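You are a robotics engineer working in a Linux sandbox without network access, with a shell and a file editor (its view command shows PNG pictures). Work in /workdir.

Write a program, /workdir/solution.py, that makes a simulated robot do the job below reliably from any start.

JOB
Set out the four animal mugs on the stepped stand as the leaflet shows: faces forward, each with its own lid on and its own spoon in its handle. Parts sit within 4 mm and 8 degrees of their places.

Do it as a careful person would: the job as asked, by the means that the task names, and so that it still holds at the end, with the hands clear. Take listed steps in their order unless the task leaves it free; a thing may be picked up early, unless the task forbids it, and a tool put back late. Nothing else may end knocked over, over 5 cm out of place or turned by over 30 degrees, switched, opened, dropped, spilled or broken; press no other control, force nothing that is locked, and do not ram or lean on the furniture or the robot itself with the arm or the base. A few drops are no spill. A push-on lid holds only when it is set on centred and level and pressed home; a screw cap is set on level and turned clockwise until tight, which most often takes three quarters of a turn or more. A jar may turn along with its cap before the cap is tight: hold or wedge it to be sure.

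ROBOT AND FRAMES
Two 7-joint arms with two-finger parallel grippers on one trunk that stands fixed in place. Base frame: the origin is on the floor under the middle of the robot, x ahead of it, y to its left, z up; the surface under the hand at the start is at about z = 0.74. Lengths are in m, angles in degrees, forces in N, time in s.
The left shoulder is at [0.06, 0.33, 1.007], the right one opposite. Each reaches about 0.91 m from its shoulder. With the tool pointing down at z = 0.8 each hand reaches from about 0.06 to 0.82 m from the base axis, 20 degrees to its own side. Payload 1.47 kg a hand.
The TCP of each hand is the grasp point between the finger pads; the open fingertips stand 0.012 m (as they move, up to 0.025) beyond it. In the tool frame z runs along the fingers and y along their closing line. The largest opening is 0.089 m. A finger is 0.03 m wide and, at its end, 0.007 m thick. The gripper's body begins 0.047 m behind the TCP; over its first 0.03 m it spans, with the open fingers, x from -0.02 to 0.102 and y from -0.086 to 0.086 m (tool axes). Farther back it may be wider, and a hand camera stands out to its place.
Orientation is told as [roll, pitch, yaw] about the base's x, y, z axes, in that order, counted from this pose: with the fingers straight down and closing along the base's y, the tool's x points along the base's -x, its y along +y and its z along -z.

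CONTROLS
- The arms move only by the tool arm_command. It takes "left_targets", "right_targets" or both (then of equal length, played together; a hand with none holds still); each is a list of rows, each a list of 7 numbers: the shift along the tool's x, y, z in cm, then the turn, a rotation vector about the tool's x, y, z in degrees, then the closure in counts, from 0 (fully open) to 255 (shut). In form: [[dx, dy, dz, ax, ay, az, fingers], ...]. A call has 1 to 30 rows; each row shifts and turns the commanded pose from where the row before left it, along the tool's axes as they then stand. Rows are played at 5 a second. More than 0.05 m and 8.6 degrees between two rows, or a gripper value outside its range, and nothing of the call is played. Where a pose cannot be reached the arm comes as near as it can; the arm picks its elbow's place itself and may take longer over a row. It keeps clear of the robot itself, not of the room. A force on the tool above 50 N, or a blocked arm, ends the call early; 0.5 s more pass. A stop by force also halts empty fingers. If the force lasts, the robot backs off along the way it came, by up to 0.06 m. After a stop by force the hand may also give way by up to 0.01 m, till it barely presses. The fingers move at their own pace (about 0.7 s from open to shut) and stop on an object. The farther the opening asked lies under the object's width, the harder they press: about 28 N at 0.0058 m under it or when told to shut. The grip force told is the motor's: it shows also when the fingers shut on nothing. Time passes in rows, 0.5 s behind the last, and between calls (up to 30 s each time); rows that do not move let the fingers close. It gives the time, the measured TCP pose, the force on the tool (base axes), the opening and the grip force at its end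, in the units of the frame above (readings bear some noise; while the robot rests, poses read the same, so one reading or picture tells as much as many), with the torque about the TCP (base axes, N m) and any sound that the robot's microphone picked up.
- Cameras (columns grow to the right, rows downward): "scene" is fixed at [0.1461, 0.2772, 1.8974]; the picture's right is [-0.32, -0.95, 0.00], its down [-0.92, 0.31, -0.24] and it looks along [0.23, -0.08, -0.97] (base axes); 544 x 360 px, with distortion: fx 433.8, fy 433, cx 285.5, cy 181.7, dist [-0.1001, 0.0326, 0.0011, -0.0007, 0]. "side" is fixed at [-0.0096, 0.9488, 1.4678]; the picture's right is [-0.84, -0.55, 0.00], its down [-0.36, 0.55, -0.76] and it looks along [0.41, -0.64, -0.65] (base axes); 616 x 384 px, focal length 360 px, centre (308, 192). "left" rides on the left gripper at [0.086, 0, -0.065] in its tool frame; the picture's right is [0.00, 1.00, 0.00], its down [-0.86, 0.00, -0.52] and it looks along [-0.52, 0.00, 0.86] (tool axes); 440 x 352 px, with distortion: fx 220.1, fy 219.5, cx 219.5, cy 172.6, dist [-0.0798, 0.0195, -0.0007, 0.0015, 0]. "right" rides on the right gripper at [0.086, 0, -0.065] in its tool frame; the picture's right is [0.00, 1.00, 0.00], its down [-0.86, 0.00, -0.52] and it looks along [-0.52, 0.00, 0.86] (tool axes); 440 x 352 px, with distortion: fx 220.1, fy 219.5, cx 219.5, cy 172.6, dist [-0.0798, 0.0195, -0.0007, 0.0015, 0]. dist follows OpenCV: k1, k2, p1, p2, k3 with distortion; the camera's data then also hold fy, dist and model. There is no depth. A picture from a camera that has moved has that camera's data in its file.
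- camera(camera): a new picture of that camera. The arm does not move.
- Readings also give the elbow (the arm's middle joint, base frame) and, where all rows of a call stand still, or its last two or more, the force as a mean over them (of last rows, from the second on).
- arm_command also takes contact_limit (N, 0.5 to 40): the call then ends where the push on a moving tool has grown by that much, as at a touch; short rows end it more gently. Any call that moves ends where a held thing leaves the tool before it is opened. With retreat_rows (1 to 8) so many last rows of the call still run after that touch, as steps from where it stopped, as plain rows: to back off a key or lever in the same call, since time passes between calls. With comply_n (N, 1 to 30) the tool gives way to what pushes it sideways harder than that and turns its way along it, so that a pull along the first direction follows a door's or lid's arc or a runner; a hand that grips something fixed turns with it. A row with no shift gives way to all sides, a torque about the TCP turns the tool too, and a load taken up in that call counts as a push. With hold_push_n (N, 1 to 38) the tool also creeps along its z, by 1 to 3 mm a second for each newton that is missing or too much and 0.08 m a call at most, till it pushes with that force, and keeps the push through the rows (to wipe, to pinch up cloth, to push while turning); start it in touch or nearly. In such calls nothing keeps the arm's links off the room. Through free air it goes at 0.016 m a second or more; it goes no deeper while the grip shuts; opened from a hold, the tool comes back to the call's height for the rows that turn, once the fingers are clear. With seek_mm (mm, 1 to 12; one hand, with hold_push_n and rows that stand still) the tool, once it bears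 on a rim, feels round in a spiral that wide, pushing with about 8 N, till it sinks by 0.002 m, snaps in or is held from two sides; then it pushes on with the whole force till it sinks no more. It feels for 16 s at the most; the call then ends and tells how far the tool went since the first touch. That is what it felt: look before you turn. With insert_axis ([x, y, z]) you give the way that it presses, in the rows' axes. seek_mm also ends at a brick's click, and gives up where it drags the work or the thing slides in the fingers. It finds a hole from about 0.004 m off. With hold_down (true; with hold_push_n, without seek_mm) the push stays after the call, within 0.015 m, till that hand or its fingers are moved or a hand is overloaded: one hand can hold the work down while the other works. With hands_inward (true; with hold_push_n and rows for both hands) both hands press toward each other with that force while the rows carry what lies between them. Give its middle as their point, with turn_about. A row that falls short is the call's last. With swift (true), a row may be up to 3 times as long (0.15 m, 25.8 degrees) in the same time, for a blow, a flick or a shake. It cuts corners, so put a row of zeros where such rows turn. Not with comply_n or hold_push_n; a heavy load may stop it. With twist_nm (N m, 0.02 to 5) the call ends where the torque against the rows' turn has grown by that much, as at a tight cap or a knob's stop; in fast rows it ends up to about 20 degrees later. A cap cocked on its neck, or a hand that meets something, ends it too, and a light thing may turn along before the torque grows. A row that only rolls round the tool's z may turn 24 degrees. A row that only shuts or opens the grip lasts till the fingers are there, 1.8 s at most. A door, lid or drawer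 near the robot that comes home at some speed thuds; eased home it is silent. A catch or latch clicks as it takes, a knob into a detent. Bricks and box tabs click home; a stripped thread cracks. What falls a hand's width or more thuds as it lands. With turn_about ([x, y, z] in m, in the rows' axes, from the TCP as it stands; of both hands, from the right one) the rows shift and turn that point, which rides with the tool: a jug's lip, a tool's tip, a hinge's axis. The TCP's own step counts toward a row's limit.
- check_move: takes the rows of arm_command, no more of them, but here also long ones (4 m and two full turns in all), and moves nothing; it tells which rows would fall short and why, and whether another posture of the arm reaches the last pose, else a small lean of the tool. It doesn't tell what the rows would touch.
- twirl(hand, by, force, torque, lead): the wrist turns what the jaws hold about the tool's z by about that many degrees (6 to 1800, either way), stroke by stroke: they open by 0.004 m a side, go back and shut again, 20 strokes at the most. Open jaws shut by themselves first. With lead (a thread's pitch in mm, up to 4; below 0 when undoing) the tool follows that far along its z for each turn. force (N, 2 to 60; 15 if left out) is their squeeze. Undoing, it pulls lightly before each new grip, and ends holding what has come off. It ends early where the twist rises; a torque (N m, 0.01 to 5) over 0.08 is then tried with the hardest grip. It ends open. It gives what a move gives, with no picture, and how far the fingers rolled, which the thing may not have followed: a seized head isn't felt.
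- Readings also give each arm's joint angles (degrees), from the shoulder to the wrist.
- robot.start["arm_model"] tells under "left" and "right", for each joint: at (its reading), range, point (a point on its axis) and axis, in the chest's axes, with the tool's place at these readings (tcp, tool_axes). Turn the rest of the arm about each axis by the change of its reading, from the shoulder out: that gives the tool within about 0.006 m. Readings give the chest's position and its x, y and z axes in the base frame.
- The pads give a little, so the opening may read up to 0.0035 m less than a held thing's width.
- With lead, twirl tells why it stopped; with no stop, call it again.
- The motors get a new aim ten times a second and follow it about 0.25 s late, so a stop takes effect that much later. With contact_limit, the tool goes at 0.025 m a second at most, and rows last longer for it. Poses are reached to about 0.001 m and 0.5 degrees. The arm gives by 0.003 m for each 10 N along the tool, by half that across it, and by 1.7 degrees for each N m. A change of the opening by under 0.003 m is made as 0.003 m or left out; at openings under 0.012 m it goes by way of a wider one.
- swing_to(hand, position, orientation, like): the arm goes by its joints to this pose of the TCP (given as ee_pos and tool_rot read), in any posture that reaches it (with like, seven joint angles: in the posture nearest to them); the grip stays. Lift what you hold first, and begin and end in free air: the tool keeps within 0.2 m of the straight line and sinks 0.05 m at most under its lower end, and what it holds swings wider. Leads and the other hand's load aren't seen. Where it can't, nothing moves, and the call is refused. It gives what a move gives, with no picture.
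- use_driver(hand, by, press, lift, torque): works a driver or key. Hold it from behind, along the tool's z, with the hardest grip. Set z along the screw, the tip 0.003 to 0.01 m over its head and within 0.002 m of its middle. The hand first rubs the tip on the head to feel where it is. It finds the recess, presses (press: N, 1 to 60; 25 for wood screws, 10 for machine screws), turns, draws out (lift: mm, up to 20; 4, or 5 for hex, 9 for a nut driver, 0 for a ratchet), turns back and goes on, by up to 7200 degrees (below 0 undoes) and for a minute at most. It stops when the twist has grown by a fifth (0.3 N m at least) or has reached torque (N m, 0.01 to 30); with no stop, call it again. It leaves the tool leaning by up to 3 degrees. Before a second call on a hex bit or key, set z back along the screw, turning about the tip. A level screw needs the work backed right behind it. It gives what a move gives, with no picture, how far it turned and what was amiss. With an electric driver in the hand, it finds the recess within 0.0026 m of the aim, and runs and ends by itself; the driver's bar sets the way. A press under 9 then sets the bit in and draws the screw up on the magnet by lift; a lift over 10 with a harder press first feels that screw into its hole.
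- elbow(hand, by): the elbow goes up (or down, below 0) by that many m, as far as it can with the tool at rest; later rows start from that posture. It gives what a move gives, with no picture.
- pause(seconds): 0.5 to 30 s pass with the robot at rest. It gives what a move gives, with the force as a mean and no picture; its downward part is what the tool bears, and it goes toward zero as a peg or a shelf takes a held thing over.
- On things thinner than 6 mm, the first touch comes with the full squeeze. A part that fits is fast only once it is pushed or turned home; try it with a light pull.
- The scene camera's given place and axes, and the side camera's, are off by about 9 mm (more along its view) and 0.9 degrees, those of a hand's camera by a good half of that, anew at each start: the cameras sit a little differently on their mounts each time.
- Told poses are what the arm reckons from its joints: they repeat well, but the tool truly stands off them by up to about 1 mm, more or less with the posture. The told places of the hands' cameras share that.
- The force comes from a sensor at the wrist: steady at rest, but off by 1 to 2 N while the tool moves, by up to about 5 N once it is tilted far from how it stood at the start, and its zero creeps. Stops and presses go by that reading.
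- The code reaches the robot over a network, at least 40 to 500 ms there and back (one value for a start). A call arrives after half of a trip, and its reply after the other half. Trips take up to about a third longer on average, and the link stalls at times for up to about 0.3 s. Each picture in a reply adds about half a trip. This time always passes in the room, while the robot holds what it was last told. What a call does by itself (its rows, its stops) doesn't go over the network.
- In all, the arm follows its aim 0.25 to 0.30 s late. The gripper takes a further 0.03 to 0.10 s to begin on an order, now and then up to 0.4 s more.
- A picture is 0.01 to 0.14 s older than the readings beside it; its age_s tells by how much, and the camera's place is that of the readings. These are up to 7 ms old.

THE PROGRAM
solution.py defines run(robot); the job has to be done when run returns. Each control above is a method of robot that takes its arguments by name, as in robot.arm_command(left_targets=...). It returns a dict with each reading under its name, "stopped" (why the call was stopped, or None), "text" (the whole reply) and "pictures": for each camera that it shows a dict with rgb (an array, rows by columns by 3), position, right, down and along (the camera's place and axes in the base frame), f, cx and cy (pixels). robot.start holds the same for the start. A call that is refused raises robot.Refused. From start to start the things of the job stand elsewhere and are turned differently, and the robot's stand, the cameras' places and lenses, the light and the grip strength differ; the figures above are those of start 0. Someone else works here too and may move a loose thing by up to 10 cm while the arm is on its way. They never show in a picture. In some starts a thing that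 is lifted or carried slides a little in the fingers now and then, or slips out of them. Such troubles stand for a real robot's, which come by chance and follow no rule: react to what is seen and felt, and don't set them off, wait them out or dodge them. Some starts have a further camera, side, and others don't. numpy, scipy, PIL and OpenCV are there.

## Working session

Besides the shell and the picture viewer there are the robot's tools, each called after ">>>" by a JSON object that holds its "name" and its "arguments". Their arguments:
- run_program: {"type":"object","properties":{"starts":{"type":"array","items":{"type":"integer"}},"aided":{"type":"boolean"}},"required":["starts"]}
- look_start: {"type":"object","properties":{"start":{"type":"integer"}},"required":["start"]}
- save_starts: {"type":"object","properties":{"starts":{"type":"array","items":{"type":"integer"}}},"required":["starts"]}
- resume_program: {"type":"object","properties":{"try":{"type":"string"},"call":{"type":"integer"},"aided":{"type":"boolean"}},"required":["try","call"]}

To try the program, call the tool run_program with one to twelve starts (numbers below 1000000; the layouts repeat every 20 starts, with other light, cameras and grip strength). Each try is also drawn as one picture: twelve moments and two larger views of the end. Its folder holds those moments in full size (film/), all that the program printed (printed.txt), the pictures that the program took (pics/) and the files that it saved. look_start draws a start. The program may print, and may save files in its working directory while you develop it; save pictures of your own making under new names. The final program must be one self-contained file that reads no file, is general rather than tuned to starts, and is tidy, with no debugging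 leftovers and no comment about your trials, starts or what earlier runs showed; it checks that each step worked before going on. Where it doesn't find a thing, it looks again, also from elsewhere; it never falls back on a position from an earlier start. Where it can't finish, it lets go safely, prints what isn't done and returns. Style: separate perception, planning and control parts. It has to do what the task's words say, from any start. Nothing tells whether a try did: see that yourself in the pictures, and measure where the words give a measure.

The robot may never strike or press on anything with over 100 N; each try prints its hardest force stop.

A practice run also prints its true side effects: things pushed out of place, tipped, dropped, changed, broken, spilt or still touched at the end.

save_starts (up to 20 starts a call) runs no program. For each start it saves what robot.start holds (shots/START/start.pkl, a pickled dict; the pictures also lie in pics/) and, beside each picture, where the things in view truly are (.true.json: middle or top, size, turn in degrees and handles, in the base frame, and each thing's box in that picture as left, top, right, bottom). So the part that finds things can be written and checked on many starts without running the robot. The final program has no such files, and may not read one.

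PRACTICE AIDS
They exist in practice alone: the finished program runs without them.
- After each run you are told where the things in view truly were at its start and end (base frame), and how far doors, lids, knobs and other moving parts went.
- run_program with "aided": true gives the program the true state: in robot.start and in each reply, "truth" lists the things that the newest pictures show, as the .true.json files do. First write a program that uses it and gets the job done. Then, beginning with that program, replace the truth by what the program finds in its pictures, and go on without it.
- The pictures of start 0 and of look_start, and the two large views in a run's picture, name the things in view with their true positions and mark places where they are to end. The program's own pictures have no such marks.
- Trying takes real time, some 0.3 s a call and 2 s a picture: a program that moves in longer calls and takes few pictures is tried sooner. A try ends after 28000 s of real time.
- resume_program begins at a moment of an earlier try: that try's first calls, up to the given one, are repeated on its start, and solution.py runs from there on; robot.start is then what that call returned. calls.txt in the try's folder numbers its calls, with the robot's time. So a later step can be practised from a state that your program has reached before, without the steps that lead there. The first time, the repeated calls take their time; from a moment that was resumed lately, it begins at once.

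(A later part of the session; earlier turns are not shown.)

```bash
cd /workdir && sed -n 1,480p src/b_perception.py
```

```text
# =============================================================================
# Perception
# =============================================================================

def ramp(values, low, high):
    return np.clip((values - low) / (high - low), 0, 1)


def sample(image, pixels):
    """The image's values at an array of rows of pixel positions; zero outside it."""
    return cv2.remap(image, pixels.astype(np.float32), None, cv2.INTER_LINEAR)


class Camera:
    """What a hand camera's pictures share: how it sits on its mount, and its colour cast."""

    def __init__(self):
        self.mount = np.eye(4)
        self.calibrated = False
        self.wood = None  # the table's chroma


class View:
    """A picture without lens distortion, with maps of its tints and edges."""
    BORDER = 16

    def __init__(self, camera, picture, tool, opening):
        self.camera = camera
        self.told = shift(*picture["position"])
        axes = np.array([picture["right"], picture["down"], picture["along"]]).T
        self.told[:3, :3] = Rotation.from_matrix(axes).as_matrix()
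        self.focal = picture["f"]
        self.centre = np.array([picture["cx"], picture["cy"]]) + self.BORDER
        lens = [[picture["f"], 0, picture["cx"]], [0, picture.get("fy", picture["f"]), picture["cy"]], [0, 0, 1]]
        self.lens = np.array([[self.focal, 0, self.centre[0]], [0, self.focal, self.centre[1]], [0, 0, 1]])
        rows, columns = picture["rgb"].shape[:2]
        u, v = cv2.initUndistortRectifyMap(np.array(lens), np.array(picture.get("dist", np.zeros(5))), None, self.lens,
                                           (columns + 2 * self.BORDER, rows + 2 * self.BORDER), cv2.CV_32FC1)
        self.rgb = cv2.remap(picture["rgb"].astype(np.float32), u, v, cv2.INTER_CUBIC,
                             borderMode=cv2.BORDER_REPLICATE).clip(0, 255)
        framed = (u > 2) & (u < columns - 3) & (v > 2) & (v < 0.915 * rows)
        self.free = (framed & ~self.fingers(tool, opening)).astype(np.float32)
        self.legible = self.free * ramp(self.rgb.max(2), 254, 244).clip(0.03, 1)  # clipped colours mislead
        self.tints = self.find_tints()
        self.grain = self.find_grain()

    @property
    def pose(self):
        return self.told @ self.camera.mount

    def pixels(self, seen):
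        """Where points given in the camera's frame show."""
        return self.centre + self.focal * seen[..., :2] / np.maximum(seen[..., 2:], 1e-3)

    def project(self, points):
        return self.pixels(carry(inverse(self.pose), points))

    def level(self, height):
        """The homography from x and y on a level plane to the picture."""
        return self.lens @ (inverse(self.pose) @ shift(z=height))[:3, [0, 1, 3]]

    def cover(self, clouds, margin=0):
        """Mask of the picture within the hulls of clouds of points in the camera's frame."""
        mask = np.zeros(self.rgb.shape[:2], np.uint8)
        for seen in clouds:
            if (seen[:, 2] > 0.005).any():
                hull = cv2.convexHull(self.pixels(seen).clip(-4000, 4000).round().astype(np.int32))
                cv2.fillConvexPoly(mask, hull, 1)
        return cv2.dilate(mask, cv2.getStructuringElement(cv2.MORPH_ELLIPSE, (2 * margin + 1,) * 2)) > 0

    def silhouette(self, things, margin=0):
        return self.cover([carry(inverse(self.pose) @ thing.pose, piece.points)
                           for thing in things for piece in shape_of(thing.kind, thing.animal).pieces], margin)

    def fingers(self, tool, opening):
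        to_camera = inverse(self.pose) @ tool
        links = [finger_points(opening, side, outline) for side in (-1, 1)
                 for outline in (FINGER_OUTLINE[:8], FINGER_OUTLINE[6:])]
        return self.cover([carry(to_camera, link) for link in links], 4 if self.camera.calibrated else 18)

    def find_tints(self):
        """How much each pixel looks like each glaze, pale or wooden, judged against the table's colour."""
        logs = np.log(cv2.GaussianBlur(self.rgb, (0, 0), 0.8) + 4)
        chroma = logs[..., :2] - logs[..., 1:]
        if self.camera.wood is None:
            on_table = self.project(grid(np.arange(0.25, 0.7, 0.01), np.arange(-0.3, 0.75, 0.01), [TABLE]))[None]
            found = sample(chroma, on_table)[sample(self.legible, on_table) > 0.9]
            found = found[found.sum(1) > np.percentile(found.sum(1), 40)]
            found = found[::1 + len(found) // 600]
            alike = np.linalg.norm(found[:, None] - found, axis=2) < 0.05
            self.camera.wood = found[alike[np.argmax(alike.sum(1))]].mean(0)
        chroma -= self.camera.wood - (0.24, 0.32)  # now zero for white
        warm, red = chroma @ np.float32([0.6, 0.8]), chroma @ np.float32([0.8, -0.6])
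        lit = ramp(self.rgb.max(2), 18, 36)
        pale = ramp(warm, 0.30, 0.16) * ramp(np.abs(red), 0.16, 0.08) * lit
        return {"frog": ramp(-red, 0.12, 0.3) * lit, "fox": ramp(warm, 0.53, 0.68) * ramp(red, -0.1, 0) * lit,
                "bunny": ramp(red, 0.08, 0.17) * ramp(warm, 0.5, 0.38) * lit,
                "koala": pale * ramp(warm, 0.14, 0.02), "pale": pale,
                "wood": ramp(np.abs(warm - 0.4), 0.22, 0.14) * ramp(np.abs(red), 0.14, 0.08) * lit}

    def find_grain(self):
        """The direction of the edges as a double-angle vector, whose length tells how clear they are."""
        smooth = cv2.GaussianBlur(self.rgb, (0, 0), 0.8)
        scale = 8 * (cv2.GaussianBlur(smooth, (0, 0), 2) + 20)
        du, dv = cv2.Sobel(smooth, -1, 1, 0) / scale, cv2.Sobel(smooth, -1, 0, 1) / scale
        tensor = cv2.GaussianBlur(np.dstack([(du * du).sum(2), (dv * dv).sum(2), (du * dv).sum(2)]), (0, 0), 0.9)
        uu, vv, uv = np.moveaxis(tensor, 2, 0)
        return np.dstack([uu - vv, 2 * uv]) * (self.free / (uu + vv + 0.06 ** 2))[..., None]

    def edges(self, pixels, normals, reach):
        """How far along each normal the nearest clear edge lies, and how clear it is."""
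        steps = np.arange(-reach - 3, reach + 3.1, 0.5)
        profile = sample(self.rgb, pixels[:, None] + steps[:, None] * normals[:, None])
        slope = 2 * gaussian_filter1d(profile, 1.4, axis=1, order=1) / (profile.mean(1, keepdims=True) + 20)
        slope, steps = np.linalg.norm(slope, axis=2)[:, 4:-4], steps[4:-4]
        left, middle, right = slope[:, :-2], slope[:, 1:-1], slope[:, 2:]
        peaks = middle * ((middle >= left) & (middle > right))
        best = np.arange(len(pixels)), np.argmax(peaks * np.exp(-(steps[1:-1] / reach) ** 2), axis=1)
        bend = np.minimum(left - 2 * middle + right, -1e-9)[best]
        return steps[1:-1][best[1]] + (0.25 * (left - right)[best] / bend).clip(-0.5, 0.5), peaks[best]


# --- Models of the things, and their outlines in a view ----------------------

class Piece:
    """A convex piece of a thing's shape."""

    def __init__(self, *clouds):
        self.points = np.vstack(clouds)
        self.planes = np.unique(ConvexHull(self.points).equations.round(5), axis=0)
        self.centre = (self.points.min(0) + self.points.max(0)) / 2
        self.radius = np.linalg.norm(self.points - self.centre, axis=1).max()

    def hides(self, points, eye, slack):
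        """Which points lie behind or in this piece, made smaller by `slack`, as seen from the eye."""
        hidden = np.linalg.norm(np.cross(unit(points - eye), self.centre - eye), axis=1) < self.radius - slack
        if hidden.any():
            start = points[hidden] @ self.planes[:, :3].T + self.planes[:, 3] + slack
            end = self.planes[:, :3] @ eye + self.planes[:, 3] + slack
            crossing = start / np.where(start == end, 1e-12, start - end)
            enters = np.where(start > 0, np.where(end > 0, np.inf, crossing), 0).max(1)
            hidden[hidden] = enters < np.where(end > 0, crossing, 1).min(1, where=start <= 0, initial=1)
        return hidden


@dataclass
class Shape:
    pieces: list
    creases: list = field(default_factory=list)  # closed loops that show as edges inside the silhouette
    up: np.ndarray = field(default_factory=lambda: UP)  # the side from which the creases show


def lathe(*levels, x=0.0):
    """A round piece from pairs of height and radius."""
    return Piece(*[circle(x, 0, z, r, 48 if r > 0.02 else 20) for z, r in levels])


def loft(levels, side=1):
    """A piece from level ellipses, in millimetres: height, middle's x, half width and half depth."""
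    return Piece(*[(circle(0, 0, 0, 1, 16) * (a, b, 1) + (side * x, 0, z)) / 1000 for z, x, a, b in levels])


def box(x, y, z, frame=np.eye(4)):
    return Piece(carry(frame, grid(x, y, z)))


def rectangle(x, y, z):
    return grid(x, y, [z])[[0, 1, 3, 2]]


EARS = {
    "bunny": [(14, 27.7, 5.1, 2.3), (22.3, 29.1, 6.2, 3.5), (28.2, 29.7, 6.8, 3.7), (37.5, 31.2, 4, 2.2),
              (43.6, 32.4, 2, 1.1)],
    "frog": [(12.8, 27.9, 6.9, 3.1), (19.6, 28.2, 9.3, 5), (24.8, 28.6, 6.6, 3.6), (28.8, 29.5, 3.6, 2)],
    "fox": [(12.8, 27, 11.1, 5.3), (24.6, 28.6, 7.4, 3.6), (35.1, 31.3, 1, 0.4)],
    "koala": [(13.2, 28.3, 8.1, 4), (21.5, 28.8, 11.2, 6.1), (28.7, 29, 8.7, 4.2), (33.9, 30.2, 4.8, 2.7)],
}
SPOON_BOWL = [(72, 0, 3.3, 2), (81, 0, 9, 3.8), (90, 0, 11.7, 3.8), (101, 0, 9.3, 3), (109.3, 0, 3.2, 1)]


@functools.lru_cache(maxsize=None)
def shape_of(kind, animal):
    if kind == "mug":
        return Shape([lathe((0, 0.032), (0.010, 0.036), (0.03, 0.0378), (MUG_HEIGHT, MUG_RADIUS)),
                      lathe((0.0105, TUBE_RADIUS), (TUBE_TOP, TUBE_RADIUS), x=TUBE_X)],
                     [circle(0, 0, MUG_HEIGHT, MUG_RADIUS, 48), circle(0, 0, MUG_HEIGHT, MUG_BORE, 48),
                      circle(TUBE_X, 0, TUBE_TOP, TUBE_RADIUS, 20), circle(TUBE_X, 0, 0.0658, TUBE_BORE, 20)])
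    if kind == "body":
        return Shape(shape_of("mug", animal).pieces[:1])
    if kind == "handle":
        return Shape(shape_of("mug", animal).pieces[1:], shape_of("mug", animal).creases[2:])
    if kind == "mouth":
        return Shape([lathe((TUBE_TOP - 0.002, TUBE_RADIUS), (TUBE_TOP, TUBE_RADIUS), x=TUBE_X)],
                     shape_of("mug", animal).creases[3:])
    if kind == "filled handle":
        handle, spoon = shape_of("handle", animal), shape_of("spoon", animal)
        return Shape(handle.pieces + [Piece(piece.points + (TUBE_X, 0, SPOON_SEAT)) for piece in spoon.pieces],
                     handle.creases)
    if kind == "lid":
        return Shape([lathe((LID_EDGE - 0.0005, LID_RADIUS), (LID_EDGE, LID_RADIUS), (0.018, 0.012)),
                      lathe((0.016, 0.008), (0.0337, 0.0088), (KNOB_TOP - 0.001, 0.004)),
                      loft(EARS[animal], 1), loft(EARS[animal], -1)])
    if kind == "spoon":
        return Shape([lathe((0, 0.0032), (0.075, 0.0033)), loft(SPOON_BOWL)])
    if kind == "earless lid":  # with the underside too
        return Shape([lathe((0, PLUG_RADIUS), (PLUG_HEIGHT, PLUG_RADIUS)), shape_of("lid", animal).pieces[1],
                      lathe((PLUG_HEIGHT, LID_RADIUS), (LID_EDGE, LID_RADIUS), (0.018, 0.012))])
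    if kind == "crown":  # a lid's knob and ears
        return Shape(shape_of("lid", animal).pieces[1:])
    if kind == "askew lid":
        return Shape(shape_of("earless lid", animal).pieces + shape_of("lid", animal).pieces[2:])
    if kind == "upturned lid":  # its ears may lie at any side
        return Shape([Piece(carry(LID_LAID, piece.points)) for piece in shape_of("earless lid", animal).pieces])
    if kind == "ring":
        return Shape([lathe((0, RING_RADII[1]), (0.004, RING_RADII[1]))])
    if kind in FALLEN:
        sort, laid = FALLEN[kind]
        return Shape([Piece(carry(laid, piece.points)) for piece in shape_of(sort, animal).pieces],
                     [carry(laid, loop) for loop in shape_of(sort, animal).creases], laid[:3, 2])
    if kind == "stand":
        (x, y), (low, high) = STAND_HALF, STEP_EDGES
        return Shape([box((-x, x), (-y, 0.01), (0, low)), box((-x, x), (RISER, y), (0, high))],
                     [rectangle((-x, x), (-y, y), low), rectangle((-x, x), (RISER, y), high)]
                     + [circle(u, v, z + 0.0003, r, 48) for u, v, z in RINGS.values() for r in RING_RADII])
    if kind == "block":
        return Shape([box((-0.1045, 0.1045), (-0.0275, 0.0275), (0, SOCKET_FLOOR))]
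                     + [lathe((0.007, 0.012), (SOCKET_TOP, 0.012), x=x) for x in SOCKETS],
                     [circle(x, 0, SOCKET_TOP, r, 20) for x in SOCKETS for r in (0.005, 0.012)])
    if kind == "leaflet":
        width, height = LEAFLET_SIZE
        return Shape([box((-width / 2, width / 2), (0, 0.002), (0, height), turn(x=-LEAFLET_LEAN))])
    if kind == "carton":
        width, depth, height = CARTON_SIZE
        return Shape([box((-width / 2, width / 2), (0, depth), (0, height))])
    return Shape([])


def hidden_by(things, points, eye, slack):
    """Which of the points the things hide from the eye."""
    hidden = np.zeros(len(points), bool)
    for thing in things:
        pieces = shape_of(thing.kind, thing.animal).pieces
        if thing.animal and not (
                np.linalg.norm(np.cross(unit(points - eye), thing.pose[:3, 3] - eye), axis=1) < 0.12).any():
            continue
        to_thing = inverse(thing.pose)
        local, local_eye = carry(to_thing, points), carry(to_thing, eye)
        for piece in pieces:
            hidden |= piece.hides(local, local_eye, slack)
    return hidden


def outline(view, thing, others=(), spacing=2.5):
    """Points (in the thing's frame) on the edges that it shows in a view, and their normals in the picture."""
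    shape, to_camera = shape_of(thing.kind, thing.animal), inverse(view.pose) @ thing.pose
    loops = list(shape.creases)
    for piece in shape.pieces:
        pixels = view.pixels(carry(to_camera, piece.points)).astype(np.float32)
        loops.append(piece.points[cv2.convexHull(pixels, returnPoints=False)[:, 0]])
    starts, ends = np.vstack(loops), np.vstack([np.roll(loop, -1, 0) for loop in loops])
    seen = carry(to_camera, np.stack([starts, ends]))
    ways = np.diff(view.pixels(seen), axis=0)[0] * (seen[..., 2].min(0) > 0.03)[:, None]
    travelled = np.r_[0, np.cumsum(np.linalg.norm(ways, axis=1))]
    spacing *= 1 if thing.animal else 2
    at = np.interp(np.arange(spacing / 2, travelled[-1], spacing), travelled, np.arange(len(travelled)))
    index = at.astype(int)
    points = starts[index] + (at - index)[:, None] * (ends - starts)[index]
    normals = unit(ways[index]) @ [[0, -1], [1, 0]]
    good = np.zeros(len(points), bool)
    if len(points):
        good = sample(view.free, view.pixels(carry(to_camera, points))[None])[0] > 0.99
    if good.any():
        creased = index[good, None] < sum(map(len, shape.creases))
        placed, eye = carry(thing.pose, points[good] + 0.0025 * shape.up * creased), view.pose[:3, 3]
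        good[good] = ~(hidden_by([thing], placed, eye, 0.0003)
                       | hidden_by([t for t in others if t is not thing], placed, eye, -0.0005))
    return points[good], normals[good]


# --- Fitting models to edges -------------------------------------------------

def edge_scores(views, thing, others, offsets):
    """How well the pictures' edges run along the thing's outline, for each shift of the thing."""
    total, count = np.zeros(len(offsets)), 0
    for view in views:
        points, normals = outline(view, thing, others)
        if len(points):
            grain = sample(view.grain, view.project(carry(thing.pose, points) + offsets[:, None]))
            total += (grain * np.c_[normals[:, 0] ** 2 - normals[:, 1] ** 2, 2 * normals.prod(1)]).sum((1, 2))
            count += len(points)
    return total / (count + 20)


def spread(span, step):
    return np.arange(-round(span / step), round(span / step) + 1) * step


def align(views, thing, others, offsets, turns, doubt=np.inf):
    """Shifts the thing by one of the offsets, and turns it by so many degrees, to where it matches best.

    A shift as long as the doubt, and a wide turn where the turns lie around the believed one, have to match better.
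    """
    toll = 0.002 if min(turns) < 0 else 0
    start, found = thing.pose, []
    for angle in turns:
        thing.pose = start @ turn(z=angle * DEG)
        scores = edge_scores(views, thing, others, offsets) - 0.035 * np.linalg.norm(offsets, axis=1) / doubt
        found.append((scores.max() - toll * abs(angle), shift(*offsets[scores.argmax()]) @ thing.pose))
    thing.pose = max(found, key=lambda pair: pair[0])[1]


# How far a pose may be off, as shifts along and turns about the thing's own axes.
STANDING = np.array([0.01, 0.01, 1e-5, 1e-5, 1e-5, 20 * DEG])
LOOSE = np.array([0.01, 0.01, 0.01, 20 * DEG, 20 * DEG, 10 * DEG])
PROPPED = np.array([0.003, 0.003, 0.002, 3 * DEG, 3 * DEG, 5 * DEG])
UNTURNED = np.array([0.002, 0.002, 1e-5, 1e-5, 1e-5, 1e-5])
NUDGED = np.array([0.002, 0.0003, 1e-5, 1e-5, 1e-5, 3 * DEG])
HELD = np.array([0.002, 0.002, 0.004, 1.5 * DEG, 1.5 * DEG, 5 * DEG])
HELD_EDGE_ON = np.array([1e-5, 0.001, 1e-5, 1 * DEG, 1e-5, 1e-5])
MOUNT_PLAY = np.array([0.005, 0.005, 0.005, 0.6 * DEG, 0.6 * DEG, 0.6 * DEG])


def fit(views, doubts, others=(), cameras=(), reaches=(2.5, 2, 1.5, 1.5), pivot=np.zeros(3)):
    """Refines the poses of things, and the mounts of the given cameras, on the edges in the views.

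    `doubts` tells for each thing how far its pose may be off, as a shift and a turn about the pivot.
    """
    unknowns = list(doubts) + list(cameras)
    anchors = [thing.pose @ shift(*pivot) for thing in doubts] + [camera.mount for camera in cameras]
    stiffness = np.concatenate(list(doubts.values()) + [MOUNT_PLAY] * len(cameras)) ** -2.0
    state = np.zeros((len(unknowns), 6))
    for reach in reaches:
        matches = []
        for view, thing in itertools.product(views, doubts):
            points, normals = outline(view, thing, others)
            if len(points) > 5:
                pixels = view.project(carry(thing.pose, points))
                offsets, strengths = view.edges(pixels, normals, reach)
                matches.append((view, thing, points, normals, (pixels * normals).sum(1) + offsets,
                                ramp(strengths, 0.02, 0.15)))
        for _ in range(5):
            normal, pull = np.diag(stiffness), -stiffness * state.ravel()
            for view, thing, points, normals, targets, weights in matches:
                to_camera = inverse(view.pose) @ thing.pose
                seen = carry(to_camera, points)
                errors = (view.pixels(seen) * normals).sum(1) - targets
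                slopes = np.c_[normals, -(normals * seen[:, :2]).sum(1) / seen[:, 2]] * view.focal / seen[:, 2:]
                own = slopes @ to_camera[:3, :3]
                rates = np.zeros((len(points), len(unknowns), 6))
                rates[:, unknowns.index(thing)] = np.c_[own, np.cross(points - pivot, own)]
                if view.camera in cameras:
                    rates[:, unknowns.index(view.camera)] = -np.c_[slopes, np.cross(seen, slopes)]
                rates = rates.reshape(len(points), -1)
                weighted = rates.T * weights / (1 + (errors / (0.35 * reach)) ** 2)
                normal += weighted @ rates
                pull -= weighted @ errors
            state += np.linalg.solve(normal, pull).reshape(-1, 6)
            for unknown, anchor, step in zip(unknowns, anchors, state):
                if unknown in cameras:
                    unknown.mount = anchor @ nudge(step)
                else:
                    unknown.pose = anchor @ nudge(step) @ shift(*-pivot)


# --- Finding things by their tints -------------------------------------------

def disc(x, y, z, radius):
    return np.vstack([circle(x, y, z, radius * share, count) for share, count in ((0.35, 5), (0.7, 10), (1, 15))])


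def strip(x, y, z):
    """Points on a level patch over the given spans."""
    return grid(*(np.linspace(low, high, 1 + int((high - low) / 0.008)) for low, high in (x, y)), [z])


def tint_of(kind, animal):
    """The tint that a part is known by; a thin grey spoon takes on much of the wood's colour."""
    return "pale" if animal == "koala" and kind.endswith("spoon") else animal


def template_of(kind, animal):
    """What a thing looks like: level groups of points, each with a tint and its weight for or against."""
    if kind == "mug":
        return [(animal, 0.5, circle(0, 0, MUG_HEIGHT, 0.035, 32)), (animal, 0.3, circle(0, 0, 0.04, 0.037, 32)),
                (animal, 0.4, circle(TUBE_X, 0, TUBE_TOP, 0.006, 8)), ("pale", 0.4, disc(0, 0, MUG_HEIGHT, 0.024)),
                (animal, -0.4, disc(0, 0, MUG_HEIGHT, 0.024)), (animal, -0.6, circle(0, 0, 0.06, 0.058, 32)[3:-2])]
    if kind in ("face-up mug", "face-down mug"):
        x, _, z = carry(FALLEN[kind][1], np.array([TUBE_X, 0, 0]))
        return [(animal, 0.9, strip((-0.033, 0.033), (-0.033, 0.024), MUG_RADIUS)),
                (animal, 0.4, strip((x, x), (-0.02, 0.028), z)),
                (animal, -0.3, strip((1.4 * x, 1.4 * x), (-0.03, 0.03), z)),
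                (animal, -0.5, strip((-0.9 * x, -0.9 * x), (-0.03, 0.03), MUG_RADIUS)),
                (animal, -0.5, grid(np.arange(-0.03, 0.031, 0.01), (-0.06, 0.06), [MUG_RADIUS]))]
    if kind == "lid":
        return [(animal, 1.0, disc(0, 0, 0.013, 0.033)), (animal, -1.0, circle(0, 0, LID_EDGE, 0.048, 32))]
    tint = tint_of(kind, animal)
    if kind == "lying spoon":
        return [(tint, 0.7, strip((0, 0), (-0.05, 0.02), 0.004)), (tint, 0.6, disc(0, 0.036, 0.004, 0.009)),
                (tint, -0.9, grid((-0.014, 0.014), np.arange(-0.05, 0.02, 0.008), [0.004])),
                (tint, -0.6, circle(0, 0.036, 0.004, 0.026, 16))]
    if kind == "spoon":
        return ([(tint, 0.2, np.array([[0, 0, z]])) for z in (0.045, 0.06, 0.075, 0.087, 0.1)]
                + [(tint, -0.4, circle(0, 0, z, 0.022, 12)) for z in (0.06, 0.087)])
    if kind == "stand":
        (x, y), (low, high) = STAND_HALF, STEP_EDGES
        around = strip((-x - 0.02, x + 0.02), (-y - 0.02, y + 0.02), 0.04)
        return ([(animal, 0.3, circle(*RINGS[animal], 0.039, 32)) for animal in ANIMALS if animal != "koala"]
                + [("pale", 0.5, strip((-x, x), (0, y), high)), ("pale", 0.5, strip((-x, x), (-y, 0), low)),
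                   ("pale", -1.0, around[(np.abs(around[:, :2]) > (x + 0.008, y + 0.008)).any(1)])])
    if kind == "leaflet":
        half, slope = LEAFLET_SIZE[0] / 2, np.tan(LEAFLET_LEAN)
        return ([("pale", 0.25, strip((-half, half), (slope * z,) * 2, z)) for z in (0.006, 0.04, 0.1, 0.16)]
                + [("pale", -0.8, strip((-half, half), (-0.025, -0.008), 0))]
                + [("pale", -0.4, strip(span, (0, 0.02), 0.015))
                   for span in ((-half - 0.03, -half - 0.008), (half + 0.008, half + 0.03))])
    label = 0.1  # the carton's label
    return ([("pale", 0.34, strip((-label, label), (0, 0), z)) for z in (0.02, 0.04, 0.06)]
            + [("pale", -0.7, strip((-label, label), (0.01, 0.05), CARTON_SIZE[2])),
               ("pale", -0.5, strip((-label, label), (-0.03, -0.01), 0))]
            + [("pale", -0.3, strip((x, x + 0.016), (0, 0), 0.04)) for x in (-0.13, 0.114)])


class Chart:
    """A plan of the table, or of the part around a spot, on which the views' tints are laid level by level."""
    CELL = 0.004
    REACH = (0.1, -0.6), (1.1, 1.0)  # the corners of the area in front of the robot

    def __init__(self, views, around=None, masked=()):
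        low, high = self.REACH if around is None else (around - 0.22, around + 0.22)
        self.views, self.low = views, np.array(low)
        self.size = tuple(int(n) for n in (np.array(high) - low) / self.CELL)
        self.spots = self.low + self.CELL * np.indices(self.size).T
        self.weights = [view.legible * ~view.silhouette(masked, 2) for view in views]
        self.layers = {}

    def layer(self, tint, height):
        if (tint, height) not in self.layers:
            cells = np.array([[self.CELL, 0, self.low[0]], [0, self.CELL, self.low[1]], [0, 0, 1]])
            total = 0
            for view, weight in zip(self.views, self.weights):
                homography = view.level(height) @ cells
                ahead = np.indices(self.size).T @ homography[2, :2] + homography[2, 2] > 0.03
                weighted = np.dstack([view.tints[tint] * weight, weight])
                total += ahead[..., None] * cv2.warpPerspective(weighted, homography, self.size,
                                                                flags=cv2.INTER_LINEAR | cv2.WARP_INVERSE_MAP)
            self.layers[tint, height] = total[..., 0] / np.maximum(total[..., 1], 0.5)
        return self.layers[tint, height]

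    def gather(self, layer, points, yaw):
        """For each spot, the layer's mean over the points as they lie around that spot."""
        cells = np.round(carry(turn(z=yaw), points)[:, :2] / self.CELL).astype(int)
        half = np.abs(cells).max()
        kernel = np.zeros((2 * half + 1,) * 2, np.float32)
        np.add.at(kernel, (half + cells[:, 1], half + cells[:, 0]), 1 / len(cells))
        return cv2.filter2D(layer, -1, kernel, borderType=cv2.BORDER_CONSTANT)

    def scores(self, template, yaws, level=TABLE):
        """How well a template matches, for each yaw and spot."""
        return np.array([sum(weight * self.gather(self.layer(tint, level + points[0, 2]), points, yaw)
                             for tint, weight, points in template) for yaw in yaws])

    def peaks(self, scores, yaws, count, level=TABLE, allowed=None):
        """The best few poses, well apart from each other, with their scores."""
        best, found = scores.max(0), []
        if allowed is not None:
            best[~allowed] = -np.inf
        for _ in range(count):
            row, column = np.unravel_index(best.argmax(), best.shape)
            if best[row, column] > 0:
                spot = self.spots[row, column]
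                found.append((best[row, column], upright(*spot, level, yaws[scores[:, row, column].argmax()])))
                best[np.linalg.norm(self.spots - spot, axis=2) < 0.03] = -np.inf
        return found


# --- Finding a part that has come to rest at any angle -----------------------

# Half of a part's cross-section, from its foot to its top: radius, height and whether the next stretch is glazed.
```

```bash
cd /workdir && sed -n 481,944p src/b_perception.py
```

```text
PROFILES = {"lid": [(0, 0, False), (PLUG_RADIUS, 0, False), (PLUG_RADIUS, PLUG_HEIGHT, True),
                    (LID_RADIUS, PLUG_HEIGHT, True), (LID_RADIUS, LID_EDGE, True), (KNOB_RADIUS, 0.018, True),
                    (KNOB_RADIUS, KNOB_TOP, True), (0, KNOB_TOP, True)]}


def patches_of(kind):
    """A part's round body as small patches: their middles, their outward areas, and which of them are glazed."""
    middles, areas, glazed = [], [], []
    for (r0, z0, own), (r1, z1, _) in zip(PROFILES[kind], PROFILES[kind][1:]):
        rings = 1 + int(np.hypot(r1 - r0, z1 - z0) / 0.011)
        for share in (np.arange(rings) + 0.5) / rings:
            radius = r0 + share * (r1 - r0)
            around = circle(0, 0, 0, 1, 4 + int(radius / 0.002))
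            middles.append(around * radius + (z0 + share * (z1 - z0)) * UP)
            areas.append((around * (z1 - z0) - (r1 - r0) * UP) * 2 * np.pi * radius / rings / len(around))
            glazed += [own] * len(around)
    return np.vstack(middles), np.vstack(areas), np.array(glazed)


def evidence(view, part, others, against):
    """Maps of how much each pixel speaks for a part's glaze, and for its pale side; a wrong tint counts against."""
    rings = [Thing("ring", pose=t.pose @ shift(*RINGS[part.animal])) for t in others if t.kind == "stand"]
    alike = [t for t in others if t.animal == part.animal or (part.animal, t.sort) == ("koala", "mug")]
    weight = ~view.silhouette(rings + alike, 1) * (1 - 0.6 * view.silhouette(t for t in others if t.kind == "leaflet"))
    tint, pale = view.tints[tint_of(part.kind, part.animal)], view.tints["pale"]
    bare = ~view.silhouette([t for t in others if t.animal], 1)  # elsewhere the part may be hidden
    maps = [tint * weight - against * (1 - tint) * bare, (0.3 * pale - against * (1 - pale)) * bare]
    return np.dstack(maps).astype(np.float32) * view.legible[..., None]


def likely_poses(views, part, others, middle, tribes=24, size=100):
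    """Poses around a middle in which a part's round body covers its tint well, the best first.

    Each is the best of a tribe of random poses that starts out with another attitude and is bred by selection.
    """
    points, areas, glazed = patches_of(part.sort)
    maps, random = [evidence(view, part, others, 0.8) for view in views], np.random.default_rng(0)
    spots = middle + random.normal(0, 0.016, (tribes * size, 3))
    spiral = np.c_[np.arccos(np.linspace(0.96, -0.96, tribes)), 137.5 * DEG * np.arange(tribes)]
    turns = Rotation.from_euler("xz", spiral.repeat(size, 0))
    for play in 0.75 ** np.arange(8):
        turns = turns * Rotation.from_rotvec(random.normal(0, 0.15 * play, spots.shape))
        spots = spots + random.normal(0, 0.008 * play, spots.shape)
        poses = np.tile(np.eye(4), (len(spots), 1, 1))
        poses[:, :3, :3], poses[:, :3, 3] = turns.as_matrix(), spots - turns.apply(points.mean(0))
        placed = carry(poses, points)
        scores = -0.2 * len(views) * np.abs(clearance(placed[:, ::3], others)).clip(0.005)  # it rests on something
        for view, image in zip(views, maps):
            facing = np.maximum(turns.inv().apply(unit(view.pose[:3, 3] - spots)) @ areas.T, 0)
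            seen = sample(cv2.GaussianBlur(image, (0, 0), 1 + 4 * play), view.project(placed))
            scores += (facing * np.where(glazed, seen[..., 0], seen[..., 1])).sum(1)
        ranks = np.argsort(-scores.reshape(tribes, size)) + size * np.arange(tribes)[:, None]
        parents = ranks[:, np.arange(size) % 8].ravel()
        spots, turns = spots[parents], turns[parents]
    return poses[sorted(ranks[:, 0], key=lambda best: -scores[best])]


def lid_kind_at(pose):
    """The kind of thing that a lid at a pose is, by how it can be taken, and that thing's pose."""
    tilt = tilt_of(pose)
    if tilt < 4 * DEG and abs(pose[2, 3] - TABLE) < 0.003:
        return "lid", upright(*pose[:2, 3], TABLE, yaw_of(pose))
    if tilt < 120 * DEG:
        return "askew lid", pose
    return "upturned lid", pose @ turn(z=np.arctan2(pose[2, 0], -pose[2, 1])) @ inverse(LID_LAID)


# --- Which side of a lid is its front ----------------------------------------

# The marks on the front of the ears: how far they stand out, their half width and half height,
# and how they differ from the glaze in the logarithms of red, green and blue.
MARKS = {"frog": (0.0052, 0.003, 0.004, (0, -1.6, 0)), "bunny": (0.004, 0.003, 0.004, (0, 1.4, 1.4)),
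         "fox": (0.0045, 0.003, 0.004, (0, 0, 1.0)), "koala": (0.0061, 0.001, 0.003, (2.0, 2.0, 2.0))}
UNSEEN_MARKS = 0.55  # between a front's strength and a back's


def mark_strengths(view, lid, others):
    """How clearly each ear in sight bears a mark on the side that is turned to the camera; 1 is clear."""
    depth, width, height, contrast = MARKS[lid.animal]
    side = np.sign(carry(inverse(lid.pose), view.pose[:3, 3])[1])
    middle, flanks = grid((-0.3, 0.3), [0], (-0.4, 0, 0.4)), grid((-1.6, 1.6), [0], (-0.4, 0, 0.4))
    patches = grid(np.linspace(-0.0008, 0.0008, 5), [0], (-0.001, 0, 0.001))[:, None] + np.vstack(
        [middle, flanks]) * (width, 0, height)
    strengths = []
    for x in (-0.0284, 0.0284):
        points = carry(lid.pose, (patches + (x, side * depth, 0.022)).reshape(-1, 3))
        pixels = view.project(points).reshape(len(patches), -1, 2)
        if sample(view.free, pixels).min() > 0.99 and not hidden_by(
                [t for t in others if t is not lid], points, view.pose[:3, 3], -0.001).any():
            shade = np.log(sample(view.rgb, pixels) + 4) @ contrast
            strengths.append((shade[:, :6].mean(1) - shade[:, 6:].mean(1)).max())
    return strengths


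# --- Keeping the world up to date --------------------------------------------

def glaze_share(views, part, others):
    """The share of the part's visible surface that has its own tint."""
    own = seen = 0
    for view in views:
        eye = view.pose[:3, 3]
        ahead = [t for t in others if t is not part and (t.kind, part.kind) != ("stand", "mug")
                 and np.linalg.norm(t.pose[:3, 3] - eye) < np.linalg.norm(part.pose[:3, 3] - eye) + 0.02]
        hollow = [carry(inverse(view.pose) @ part.pose, circle(0, 0, MUG_HEIGHT, MUG_BORE, 24))] * (part.kind == "mug")
        weights = view.legible * (view.silhouette([part]) & ~view.silhouette(ahead) & ~view.cover(hollow))
        own, seen = own + (weights * view.tints[tint_of(part.kind, part.animal)]).sum(), seen + weights.sum()
    return (own + 10) / (seen + 20)


def handle_merit(views, mug, others, angle=0.0, span=0.001):
    """How well edges and tint bear out a handle at an angle from the believed one; None if that is out of sight."""
    handle = Thing("handle", mug.animal, mug.pose @ turn(z=angle))
    others = [t for t in others if t is not mug] + [Thing("body", mug.animal, mug.pose)]
    views = [view for view in views if len(outline(view, handle, others)[0]) > 30]
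    rim, own, seen = carry(handle.pose, circle(TUBE_X, 0, TUBE_TOP, (TUBE_RADIUS + TUBE_BORE) / 2, 12)), 0, 4
    for view in views:
        pixels = view.project(rim)[None]
        weights = sample(view.legible, pixels)[0] * ~hidden_by(others, rim, view.pose[:3, 3], 0)
        own, seen = own + weights @ sample(view.tints[mug.animal], pixels)[0], seen + weights.sum()
    offsets = grid(spread(span, 0.001), spread(span, 0.001), [0])
    return edge_scores(views, handle, others, offsets).max() + 0.3 * own / seen if views else None


def best_views(views, thing, count):
    """The views that show most of the thing."""
    sizes = [len(outline(view, thing)[0]) for view in views]
    return [views[i] for i in np.argsort(sizes)[::-1][:count] if sizes[i] > 10]


class Perception:
    """Finds and measures the things of a world in views."""
    FACING_ROBOT = np.arange(-134, -45, 2) * DEG
    LEAST_MATCH = {"mug": 0.33, "face-up mug": 0.33, "face-down mug": 0.33, "handle": 0.22, "lid": 0.28,
                   "spoon": 0.12, "lying spoon": 0.25, "stand": 0.4, "block": 0.21, **dict.fromkeys(LOOSE_LIDS, 0.3)}
    LEAST_MERIT = {"lying spoon": 0.4, "block": 0.2}  # of edges and tints together

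    def __init__(self, world):
        self.world = world
        self.cameras = {"left": Camera(), "right": Camera()}
        self.table = None  # its outline

    def match(self, views, thing, span=0.0):
        """How well the pictures' edges bear the thing out, within a span of its pose: 0 by chance, 1 at best."""
        offsets = grid(spread(span, 0.001), spread(span, 0.001), [0])
        return edge_scores(views, thing, self.world.known(), offsets).max()

    def shows(self, views, thing):
        """Whether the thing, or a mug or lid on it, is seen where it is believed to be."""
        if thing.kind == "spoon":
            return self.shows_spoon(views, thing)
        if thing.kind == "mug" and self.lacks_handle(views, thing):
            return False
        return self.match(views, thing, 0.003) > self.LEAST_MATCH[thing.kind] or any(
            self.shows(views, rider) for rider in self.world.riders(thing) if rider.kind != "spoon")

    def shows_spoon(self, views, spoon):
        """Whether one of the views shows both a spoon's edges and its tint; a pale tint needs clearer edges."""
        least = max(self.LEAST_MATCH[spoon.kind], 0.22 * (tint_of(spoon.kind, spoon.animal) == "pale"))
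        return any(self.match([view], spoon, 0.003) > least and glaze_share([view], spoon, self.world.known()) > 0.27
                   for view in views)

    def lacks_handle(self, views, mug):
        """Whether the views that show the place of a mug's handle well enough show no handle there."""
        merits = [handle_merit([view], mug, self.world.known(), span=0.002) for view in views]
        return max((merit for merit in merits if merit is not None), default=1.0) < self.LEAST_MATCH["handle"]

    def turn_to_handle(self, views, mug):
        """Turns a mug about its axis if its handle clearly shows at another side; tells whether it did."""
        others, angles = self.world.known(), np.arange(3, 360, 3) * DEG
        least = 0.2 + max(handle_merit(views, mug, others) or 0, 0.15)
        if least > 0.75:
            return False
        merits = [handle_merit(views, mug, others, angle) or 0 for angle in angles]
        if max(merits) > least:
            mug.pose = mug.pose @ turn(z=angles[np.argmax(merits)])
        return max(merits) > least

    def belies(self, view, thing):
        """Whether a view shows enough of a thing's place to tell that it is not there."""
        return len(outline(view, thing, self.world.known())[0]) > 40 and self.match([view], thing, 0.003) < 0.16

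    def refine(self, views, thing, doubts, span, turns):
        """Fits a standing thing within a span of its believed pose, turned by one of the turns; gives its match."""
        views, others = best_views(views, thing, 5), self.world.known()
        if not views:
            return 0.0
        step = max(0.001, min(apart(view.pose, thing.pose)[0] / view.focal for view in views))
        offsets = grid(*(spread(min(span, 3 * doubt), step) for doubt in doubts[:2]), [0]) @ thing.pose[:3, :3].T
        if thing.kind == "lid":
            align(views, thing, others, offsets, [0], doubts[0])
            fit(views, {thing: UNTURNED}, others, reaches=(2,))
            offsets = np.zeros((1, 3))
        align(views, thing, others, offsets, turns if doubts[5] > DEG else [0], doubts[0])
        fit(views, {thing: PROPPED if thing.kind in LOOSE_LIDS else doubts}, others)
        return self.match(views, thing)

    def register(self, views, thing):
        """For a thing on display, shifts the display to where the views show the stand: their errors then cancel."""
        if self.world.on_display(thing):
            self.measure(views, self.world.stand, UNTURNED)

    def measure(self, views, thing, doubts=STANDING):
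        """Corrects the pose of a standing thing; tells whether it is there."""
        self.register(views, thing)
        before = thing.pose
        self.refine(views, thing, doubts, 0.006, range(-12, 13, 3))
        if thing.kind == "mug" and doubts is STANDING and self.turn_to_handle(best_views(views, thing, 3), thing):
            self.refine(views, thing, doubts, 0.003, range(-3, 4))
        found, after, thing.pose = self.shows(views, thing), thing.pose, before
        if found:
            self.world.move(thing, after)
        return found

    def measure_mouth(self, view, mug):
        """Corrects the place of a mug by its handle's mouth, which a lid does not hide."""
        self.register([view], mug)
        mouth = Thing("mouth", mug.animal, mug.pose)
        fit([view], {mouth: UNTURNED}, self.world.known([mug]), reaches=(3, 2, 1.5, 1.5))
        self.world.move(mug, mouth.pose)

    def measure_nudge(self, views, mug, spoon):
        """Corrects the pose of a mug that a spoon may have turned or shifted on its way in."""
        self.register(views, mug)
        handle, others = Thing("filled handle", mug.animal, mug.pose), self.world.known([mug, spoon])
        align(views, handle, others, spread(0.004, 0.001)[:, None] * mug.pose[:3, 0], range(-8, 9))
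        fit(views, {handle: NUDGED}, others)
        self.world.move(mug, handle.pose)

    def measure_knock(self, views, mug):
        """Corrects the pose of a mug, along with what it bears, if distant views show it clearly off its place."""
        self.register(views, mug)
        believed, group, others = mug.pose, [mug, *self.world.riders(mug)], self.world.known()
        offsets, found = grid(spread(0.009, 0.001), spread(0.009, 0.001), [0]), []
        for angle in range(-12, 13, 2):
            self.world.move(mug, believed @ turn(z=angle * DEG))
            scores = sum(edge_scores(views, thing, others, offsets) for thing in group)
            found.append((scores.max(), shift(*offsets[scores.argmax()]) @ mug.pose))
        seen = max(found, key=lambda pair: pair[0])[1]
        distance, angle = apart(seen, believed)
        self.world.move(mug, seen if distance > 0.0025 or angle > 3 * DEG else believed)

    def recognise(self, views, thing):
        """Whether the thing is still there; one that stands bare and free is measured too."""
        if thing.kind in ("spoon", "stand") or (thing.kind == "mug" and self.world.riders(thing)):
            return self.shows(views, thing)
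        return self.measure(views, thing)

    def fit_held(self, view, part, tool, span=0.005):
        """Fits a held part around its believed pose; a mug or a lid is sought up to a span across the pads."""
        others, pivot = self.world.known(), carry(inverse(part.pose), tool[:3, 3])
        if part.kind in ("mug", "lid"):
            offsets = grid(spread(span, 0.001), spread(0.001, 0.001), spread(0.016, 0.001)) @ tool[:3, :3].T
            align([view], part, others, offsets, range(-9, 10, 3))
            fit([view], {part: HELD}, others, reaches=(5, 4, 3, 2, 1.5), pivot=pivot)
        else:
            doubts = HELD_EDGE_ON if part.kind == "spoon" else HELD
            fit([view], {part: doubts}, others, reaches=(4, 3, 2, 1.5), pivot=pivot)

    def measure_held(self, view, part, tool):
        """Corrects the pose of a held part, which may have slid between the pads, a mug as far as their ends."""
        found = [(self.LEAST_MATCH[part.kind], part.pose)]
        for slid, span in ((0, 0.005), (0.017, 0.015))[:2 if part.kind == "mug" else 1]:
            part.pose = shift(*(slid * tool[:3, 2])) @ found[0][1]
            self.fit_held(view, part, tool, span)
            if part.kind == "mug" and self.turn_to_handle([view], part):
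                self.fit_held(view, part, tool)
            found.append((self.match([view], part), part.pose))
            if found[-1][0] > 0.48:
                break
        part.pose = max(found, key=lambda pair: pair[0])[1]

    def choose(self, views, thing, peaks, span=0.01):
        """Gives the thing the pose, out of those that its tints suggest, that fits best, if any does; and its merit."""
        found = [(self.LEAST_MERIT.get(thing.kind, 0.3), None)]
        turns = range(0, 180, 4) if thing.kind == "lid" else range(-12, 13, 2)
        peaks = sorted(peaks, key=lambda peak: -peak[0])[:6]
        for score, thing.pose in peaks:
            if score > 0.6 * peaks[0][0]:
                match = self.refine(views, thing, STANDING, span, turns)
                if match > 0.6 * self.LEAST_MATCH.get(thing.kind, 0) and (
                        not thing.animal or self.shows(best_views(views, thing, 5), thing)):
                    found.append((np.sqrt(match * min(score, 1)), thing.pose))
        merit, thing.pose = max(found, key=lambda pair: pair[0])
        return 0.0 if thing.pose is None else merit

    def on_table(self, chart, margin):
        mask = np.zeros(chart.spots.shape[:2], np.uint8)
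        cv2.fillConvexPoly(mask, ((self.table - chart.low) / chart.CELL).round().astype(np.int32), 1)
        return cv2.distanceTransform(mask, cv2.DIST_L2, 3) * chart.CELL > margin

    def room(self, chart, thing, level, gap=0.022):
        """The spots within the arms' reach where a thing could rest at a level without being inside another."""
        points, others = np.insert(chart.spots, 2, level, axis=2)[:, :, None], self.world.known([thing])
        near = np.linalg.norm(points[..., :2] - self.world.shoulders[:, :2], axis=3).min(2) < ARM_REACH
        borne = self.on_table(chart, 0.01) if level == TABLE else clearance(points, others, table=False) < 0.003
        return near & borne & (clearance(points + 0.03 * UP, others, table=False) > gap)

    def find_table(self, views):
        chart = Chart(views)
        wood = cv2.morphologyEx((chart.layer("wood", TABLE) > 0.5).astype(np.uint8), cv2.MORPH_OPEN, np.ones((3, 3)))
        joined = cv2.morphologyEx(wood, cv2.MORPH_CLOSE, np.ones((9, 9)))
        count, labels, sizes, _ = cv2.connectedComponentsWithStats(joined)
        if count < 2:
            raise Setback("the table is not in sight")
        top = chart.spots[labels == 1 + np.argmax(sizes[1:, cv2.CC_STAT_AREA])]
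        self.table = cv2.boxPoints(cv2.minAreaRect(top.astype(np.float32)))

    def find_stand(self, views):
        """Finds the stand, and by it roughly how cameras sit that are not calibrated yet."""
        stand, chart, yaws = self.world.stand, Chart(views), np.arange(0, 360, 4) * DEG
        cameras = [camera for camera in self.cameras.values() if not camera.calibrated]
        for _, stand.pose in chart.peaks(chart.scores(template_of("stand", None), yaws), yaws, 1,
                                         allowed=self.on_table(chart, 0.08)):
            fit(views, {stand: STANDING}, cameras=cameras, reaches=(10, 8, 6, 4, 3, 2))
            if self.match(views, stand) < 0.25:
                stand.pose = None
                for camera in cameras:
                    camera.mount = np.eye(4)

    def find_backdrop(self, views, thing):
        """Finds the leaflet or the carton, which the hands have to keep clear of."""
        chart = Chart(views, masked=self.world.known())
        scores = chart.scores(template_of(thing.kind, None), self.FACING_ROBOT)
        self.choose(views, thing, chart.peaks(scores, self.FACING_ROBOT, 2, allowed=self.on_table(chart, 0.06)))

    def find_part(self, views, part, spot=None):
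        """Finds a mug or a lid, anywhere or around a spot; gives the merit of its pose. A lid may be on its mug."""
        mug, lid = (self.world.part(kind, part.animal) for kind in ("mug", "lid"))
        chart = Chart(views, spot)
        rests = [(level, self.room(chart, part, level)) for level in (TABLE, TABLE + LOW_STEP, TABLE + HIGH_STEP)]
        if part is lid and mug.pose is not None:
            rests.append((mug.pose[2, 3] + LID_SEAT, np.linalg.norm(chart.spots - mug.pose[:2, 3], axis=2) < 0.008))
        elif part is lid and spot is not None:
            rests += [(level + LID_SEAT, room) for level, room in rests]
        template, yaws = template_of(part.kind, part.animal), np.arange(0, 1 if part is lid else 360, 10) * DEG
        peaks = [peak for level, room in rests if room.any()
                 for peak in chart.peaks(chart.scores(template, yaws, level), yaws, 4, level, room)]
        if part is mug and lid.pose is not None and lid.pose[2, 3] > TABLE + HIGH_STEP + 0.001:
            peaks = [(1.0, lid.pose @ shift(z=-LID_SEAT) @ turn(z=yaw * DEG)) for yaw in (0, 180, -24, 24, 156, 204)]
        return self.choose(views, part, peaks)

    def find_spoons(self, views):
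        """Finds the block by its row of spoons, and which spoon stands where in it."""
        block, spoons = self.world.block, [t for t in self.world.missing() if t.kind == "spoon"]
        chart = Chart(views, masked=self.world.known([block]))
        singles = [chart.scores(template_of("spoon", p.animal), [0], TABLE + SOCKET_FLOOR)[0] for p in spoons]
        sockets = grid(SOCKETS, [0], [0])

        def seating(pose):
            """For a block at a pose: each spoon, the socket that suits it best, and how well."""
            cells = (carry(pose, sockets)[None, :, :2] - chart.low) / chart.CELL
            fits = np.array([sample(cv2.dilate(single, np.ones((3, 3))), cells)[0] for single in singles]).clip(0)
            return [(spoons[i], SOCKETS[j], fits[i, j]) for i, j in zip(*linear_sum_assignment(-np.sqrt(fits)))]

        if block.pose is None:
            any_spoon = np.sqrt(np.max(singles, axis=0).clip(0))
            scores = np.array([chart.gather(any_spoon, sockets, yaw) for yaw in self.FACING_ROBOT])
            peaks = [(np.mean([np.sqrt(seat[2]) for seat in seating(pose)]) ** 2, pose) for _, pose in chart.peaks(
                scores, self.FACING_ROBOT, 12, allowed=self.room(chart, block, TABLE))]
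            if not self.choose(views, block, peaks, span=0.006):
                return
        for spoon, socket, score in seating(block.pose):
            spoon.pose = block.pose @ shift(socket, 0, SOCKET_FLOOR) @ turn(x=SPOON_LEAN)
            if score < 0.12 or not self.shows(views, spoon):
                spoon.pose = None

    def find_in_handles(self, views, spoon):
        for spoon.pose in self.world.empty_handles():
            if self.match(views, spoon, 0.002) > 2 * self.LEAST_MATCH["spoon"] and self.shows(views, spoon):
                return
        spoon.pose = None

    def find_lying_spoon(self, views, spoon, spot):
        chart, yaws = Chart(views, spot, masked=self.world.known()), np.arange(0, 360, 10) * DEG
        scores = chart.scores(template_of(spoon.kind, spoon.animal), yaws)
        peaks = chart.peaks(scores, yaws, 4, allowed=self.room(chart, spoon, TABLE, 0.004))
        merit = self.choose(views, spoon, peaks)
        if merit and not self.shows_spoon(views, spoon):
            spoon.pose = None
        return merit

    def find_fallen(self, views, sorts=PART_KINDS, spot=None):
        """Finds missing mugs and spoons of the given sorts that have fallen over, anywhere or around a spot."""
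        for part in [thing for thing in self.world.missing() if thing.kind in {"mug", "spoon"} & set(sorts)]:
            found, find = [], self.find_lying_spoon if part.kind == "spoon" else self.find_part
            for lying in (self.world.part(kind, part.animal) for kind in FALLEN if FALLEN[kind][0] == part.kind):
                found.append((find(views, lying, spot), lying, lying.pose))
                lying.pose = None
            _, lying, lying.pose = max(found, key=lambda option: option[0])

    def hiding_places(self, views, part, count=4):
        """The places on the table, or on the things on it, with most of a part's tint that nothing explains."""
        chart, others = Chart([]), self.world.known()
        spots = chart.spots[::2, ::2][self.on_table(chart, 0)[::2, ::2]]
        places = np.array([np.insert(spots, 2, TABLE + z, axis=1) for z in np.arange(0.012, 0.17, 0.008)])
        gaps, found = clearance(places[:, :, None], others), []
        scores = ((gaps > 0.004) & (gaps < 0.035)) * sum(
            sample(cv2.GaussianBlur(evidence(view, part, others, 0.25)[..., 0], (0, 0), 8), view.project(places))
            for view in views)
        while len(found) < count and scores.max() > 0.1:
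            found.append(places[np.unravel_index(scores.argmax(), scores.shape)])
            scores[np.linalg.norm(places - found[-1], axis=2) < 0.065] = 0
        return found

    def find_loose_lid(self, views, lid, middle):
        """Finds a lid at any angle in close views of a place; tells whether it is there."""
        others, offsets = self.world.known(), grid(*[spread(0.01, 0.002)] * 3)
        found = []
        for start in [*likely_poses(views, lid, others, middle)[:16], shift(*(middle - 0.012 * UP))]:
            body = Thing("earless lid", lid.animal, start)
            align(views, body, others, offsets, [0])
            fit(views, {body: LOOSE}, others, reaches=(6, 5, 4, 3, 2, 1.5))
            found.append((self.match(views, body), body.pose))
            if found[-1][0] > 0.45:
                break
        whole = Thing("askew lid", lid.animal, max(found, key=lambda pair: pair[0])[1])
        align(views, whole, others, np.zeros((1, 3)), range(0, 180, 6))
        fit(views, {whole: LOOSE}, others)
        crown = Thing("crown", lid.animal, whole.pose)  # this tells a lid from the rim of a mug
        if self.match(views, whole) + self.match(views, crown) < 0.52 or glaze_share(views, whole, others) < 0.15:
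            return False
        kind, pose = lid_kind_at(whole.pose)
        self.world.part(kind, lid.animal).pose = pose
        return True

    def lies_level(self, views, lid):
        loose = Thing("askew lid", lid.animal, lid.pose)
        fit(best_views(views, lid, 5), {loose: LOOSE}, self.world.known([lid]), reaches=(5, 4, 3, 2, 1.5))
        return tilt_of(loose.pose) < 5 * DEG and abs((loose.pose - lid.pose)[2, 3]) < 0.0035

    def find_missing(self, views, spot=None):
        """Looks in the views for whatever has no known place, anywhere or around a spot."""
        world = self.world
        if self.table is None:
            self.find_table(views)
        if world.stand.pose is None:
            self.find_stand(views)
        for thing in (world.leaflet, world.carton):
            if thing.pose is None:
                self.find_backdrop(views, thing)
        for kind, animal in itertools.product(("lid", "mug"), ("frog", "bunny", "fox", "koala")):
            part = world.part(kind, animal)
            if part in world.missing() and self.find_part(views, part, spot) and kind == "lid":
                if self.cameras["left"].calibrated and not self.lies_level(views, part):
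                    part.pose = None
        for thing in world.missing():
            if thing.kind == "spoon" and world.block.pose is not None:
                self.find_in_handles(views, thing)
        if any(thing.kind == "spoon" for thing in world.missing()):
            self.find_spoons(views)

    def calibrate(self, views):
        """Fits the cameras' mounts together with the things that have clear edges, and drops what does not fit."""
        world = self.world
        things = [t for t in world.known() if t.kind in ("stand", "mug", "lid")]
        fit(views, {t: STANDING for t in things}, world.known(), list(self.cameras.values()),
            reaches=(5, 3, 2, 1.5, 1.5))
        for camera in self.cameras.values():
            camera.calibrated = True
        for thing in things:
            if thing.animal and not self.shows(best_views(views, thing, 5), thing):
                thing.pose = None
        if world.block.pose is not None:
            self.measure(views, world.block)
```

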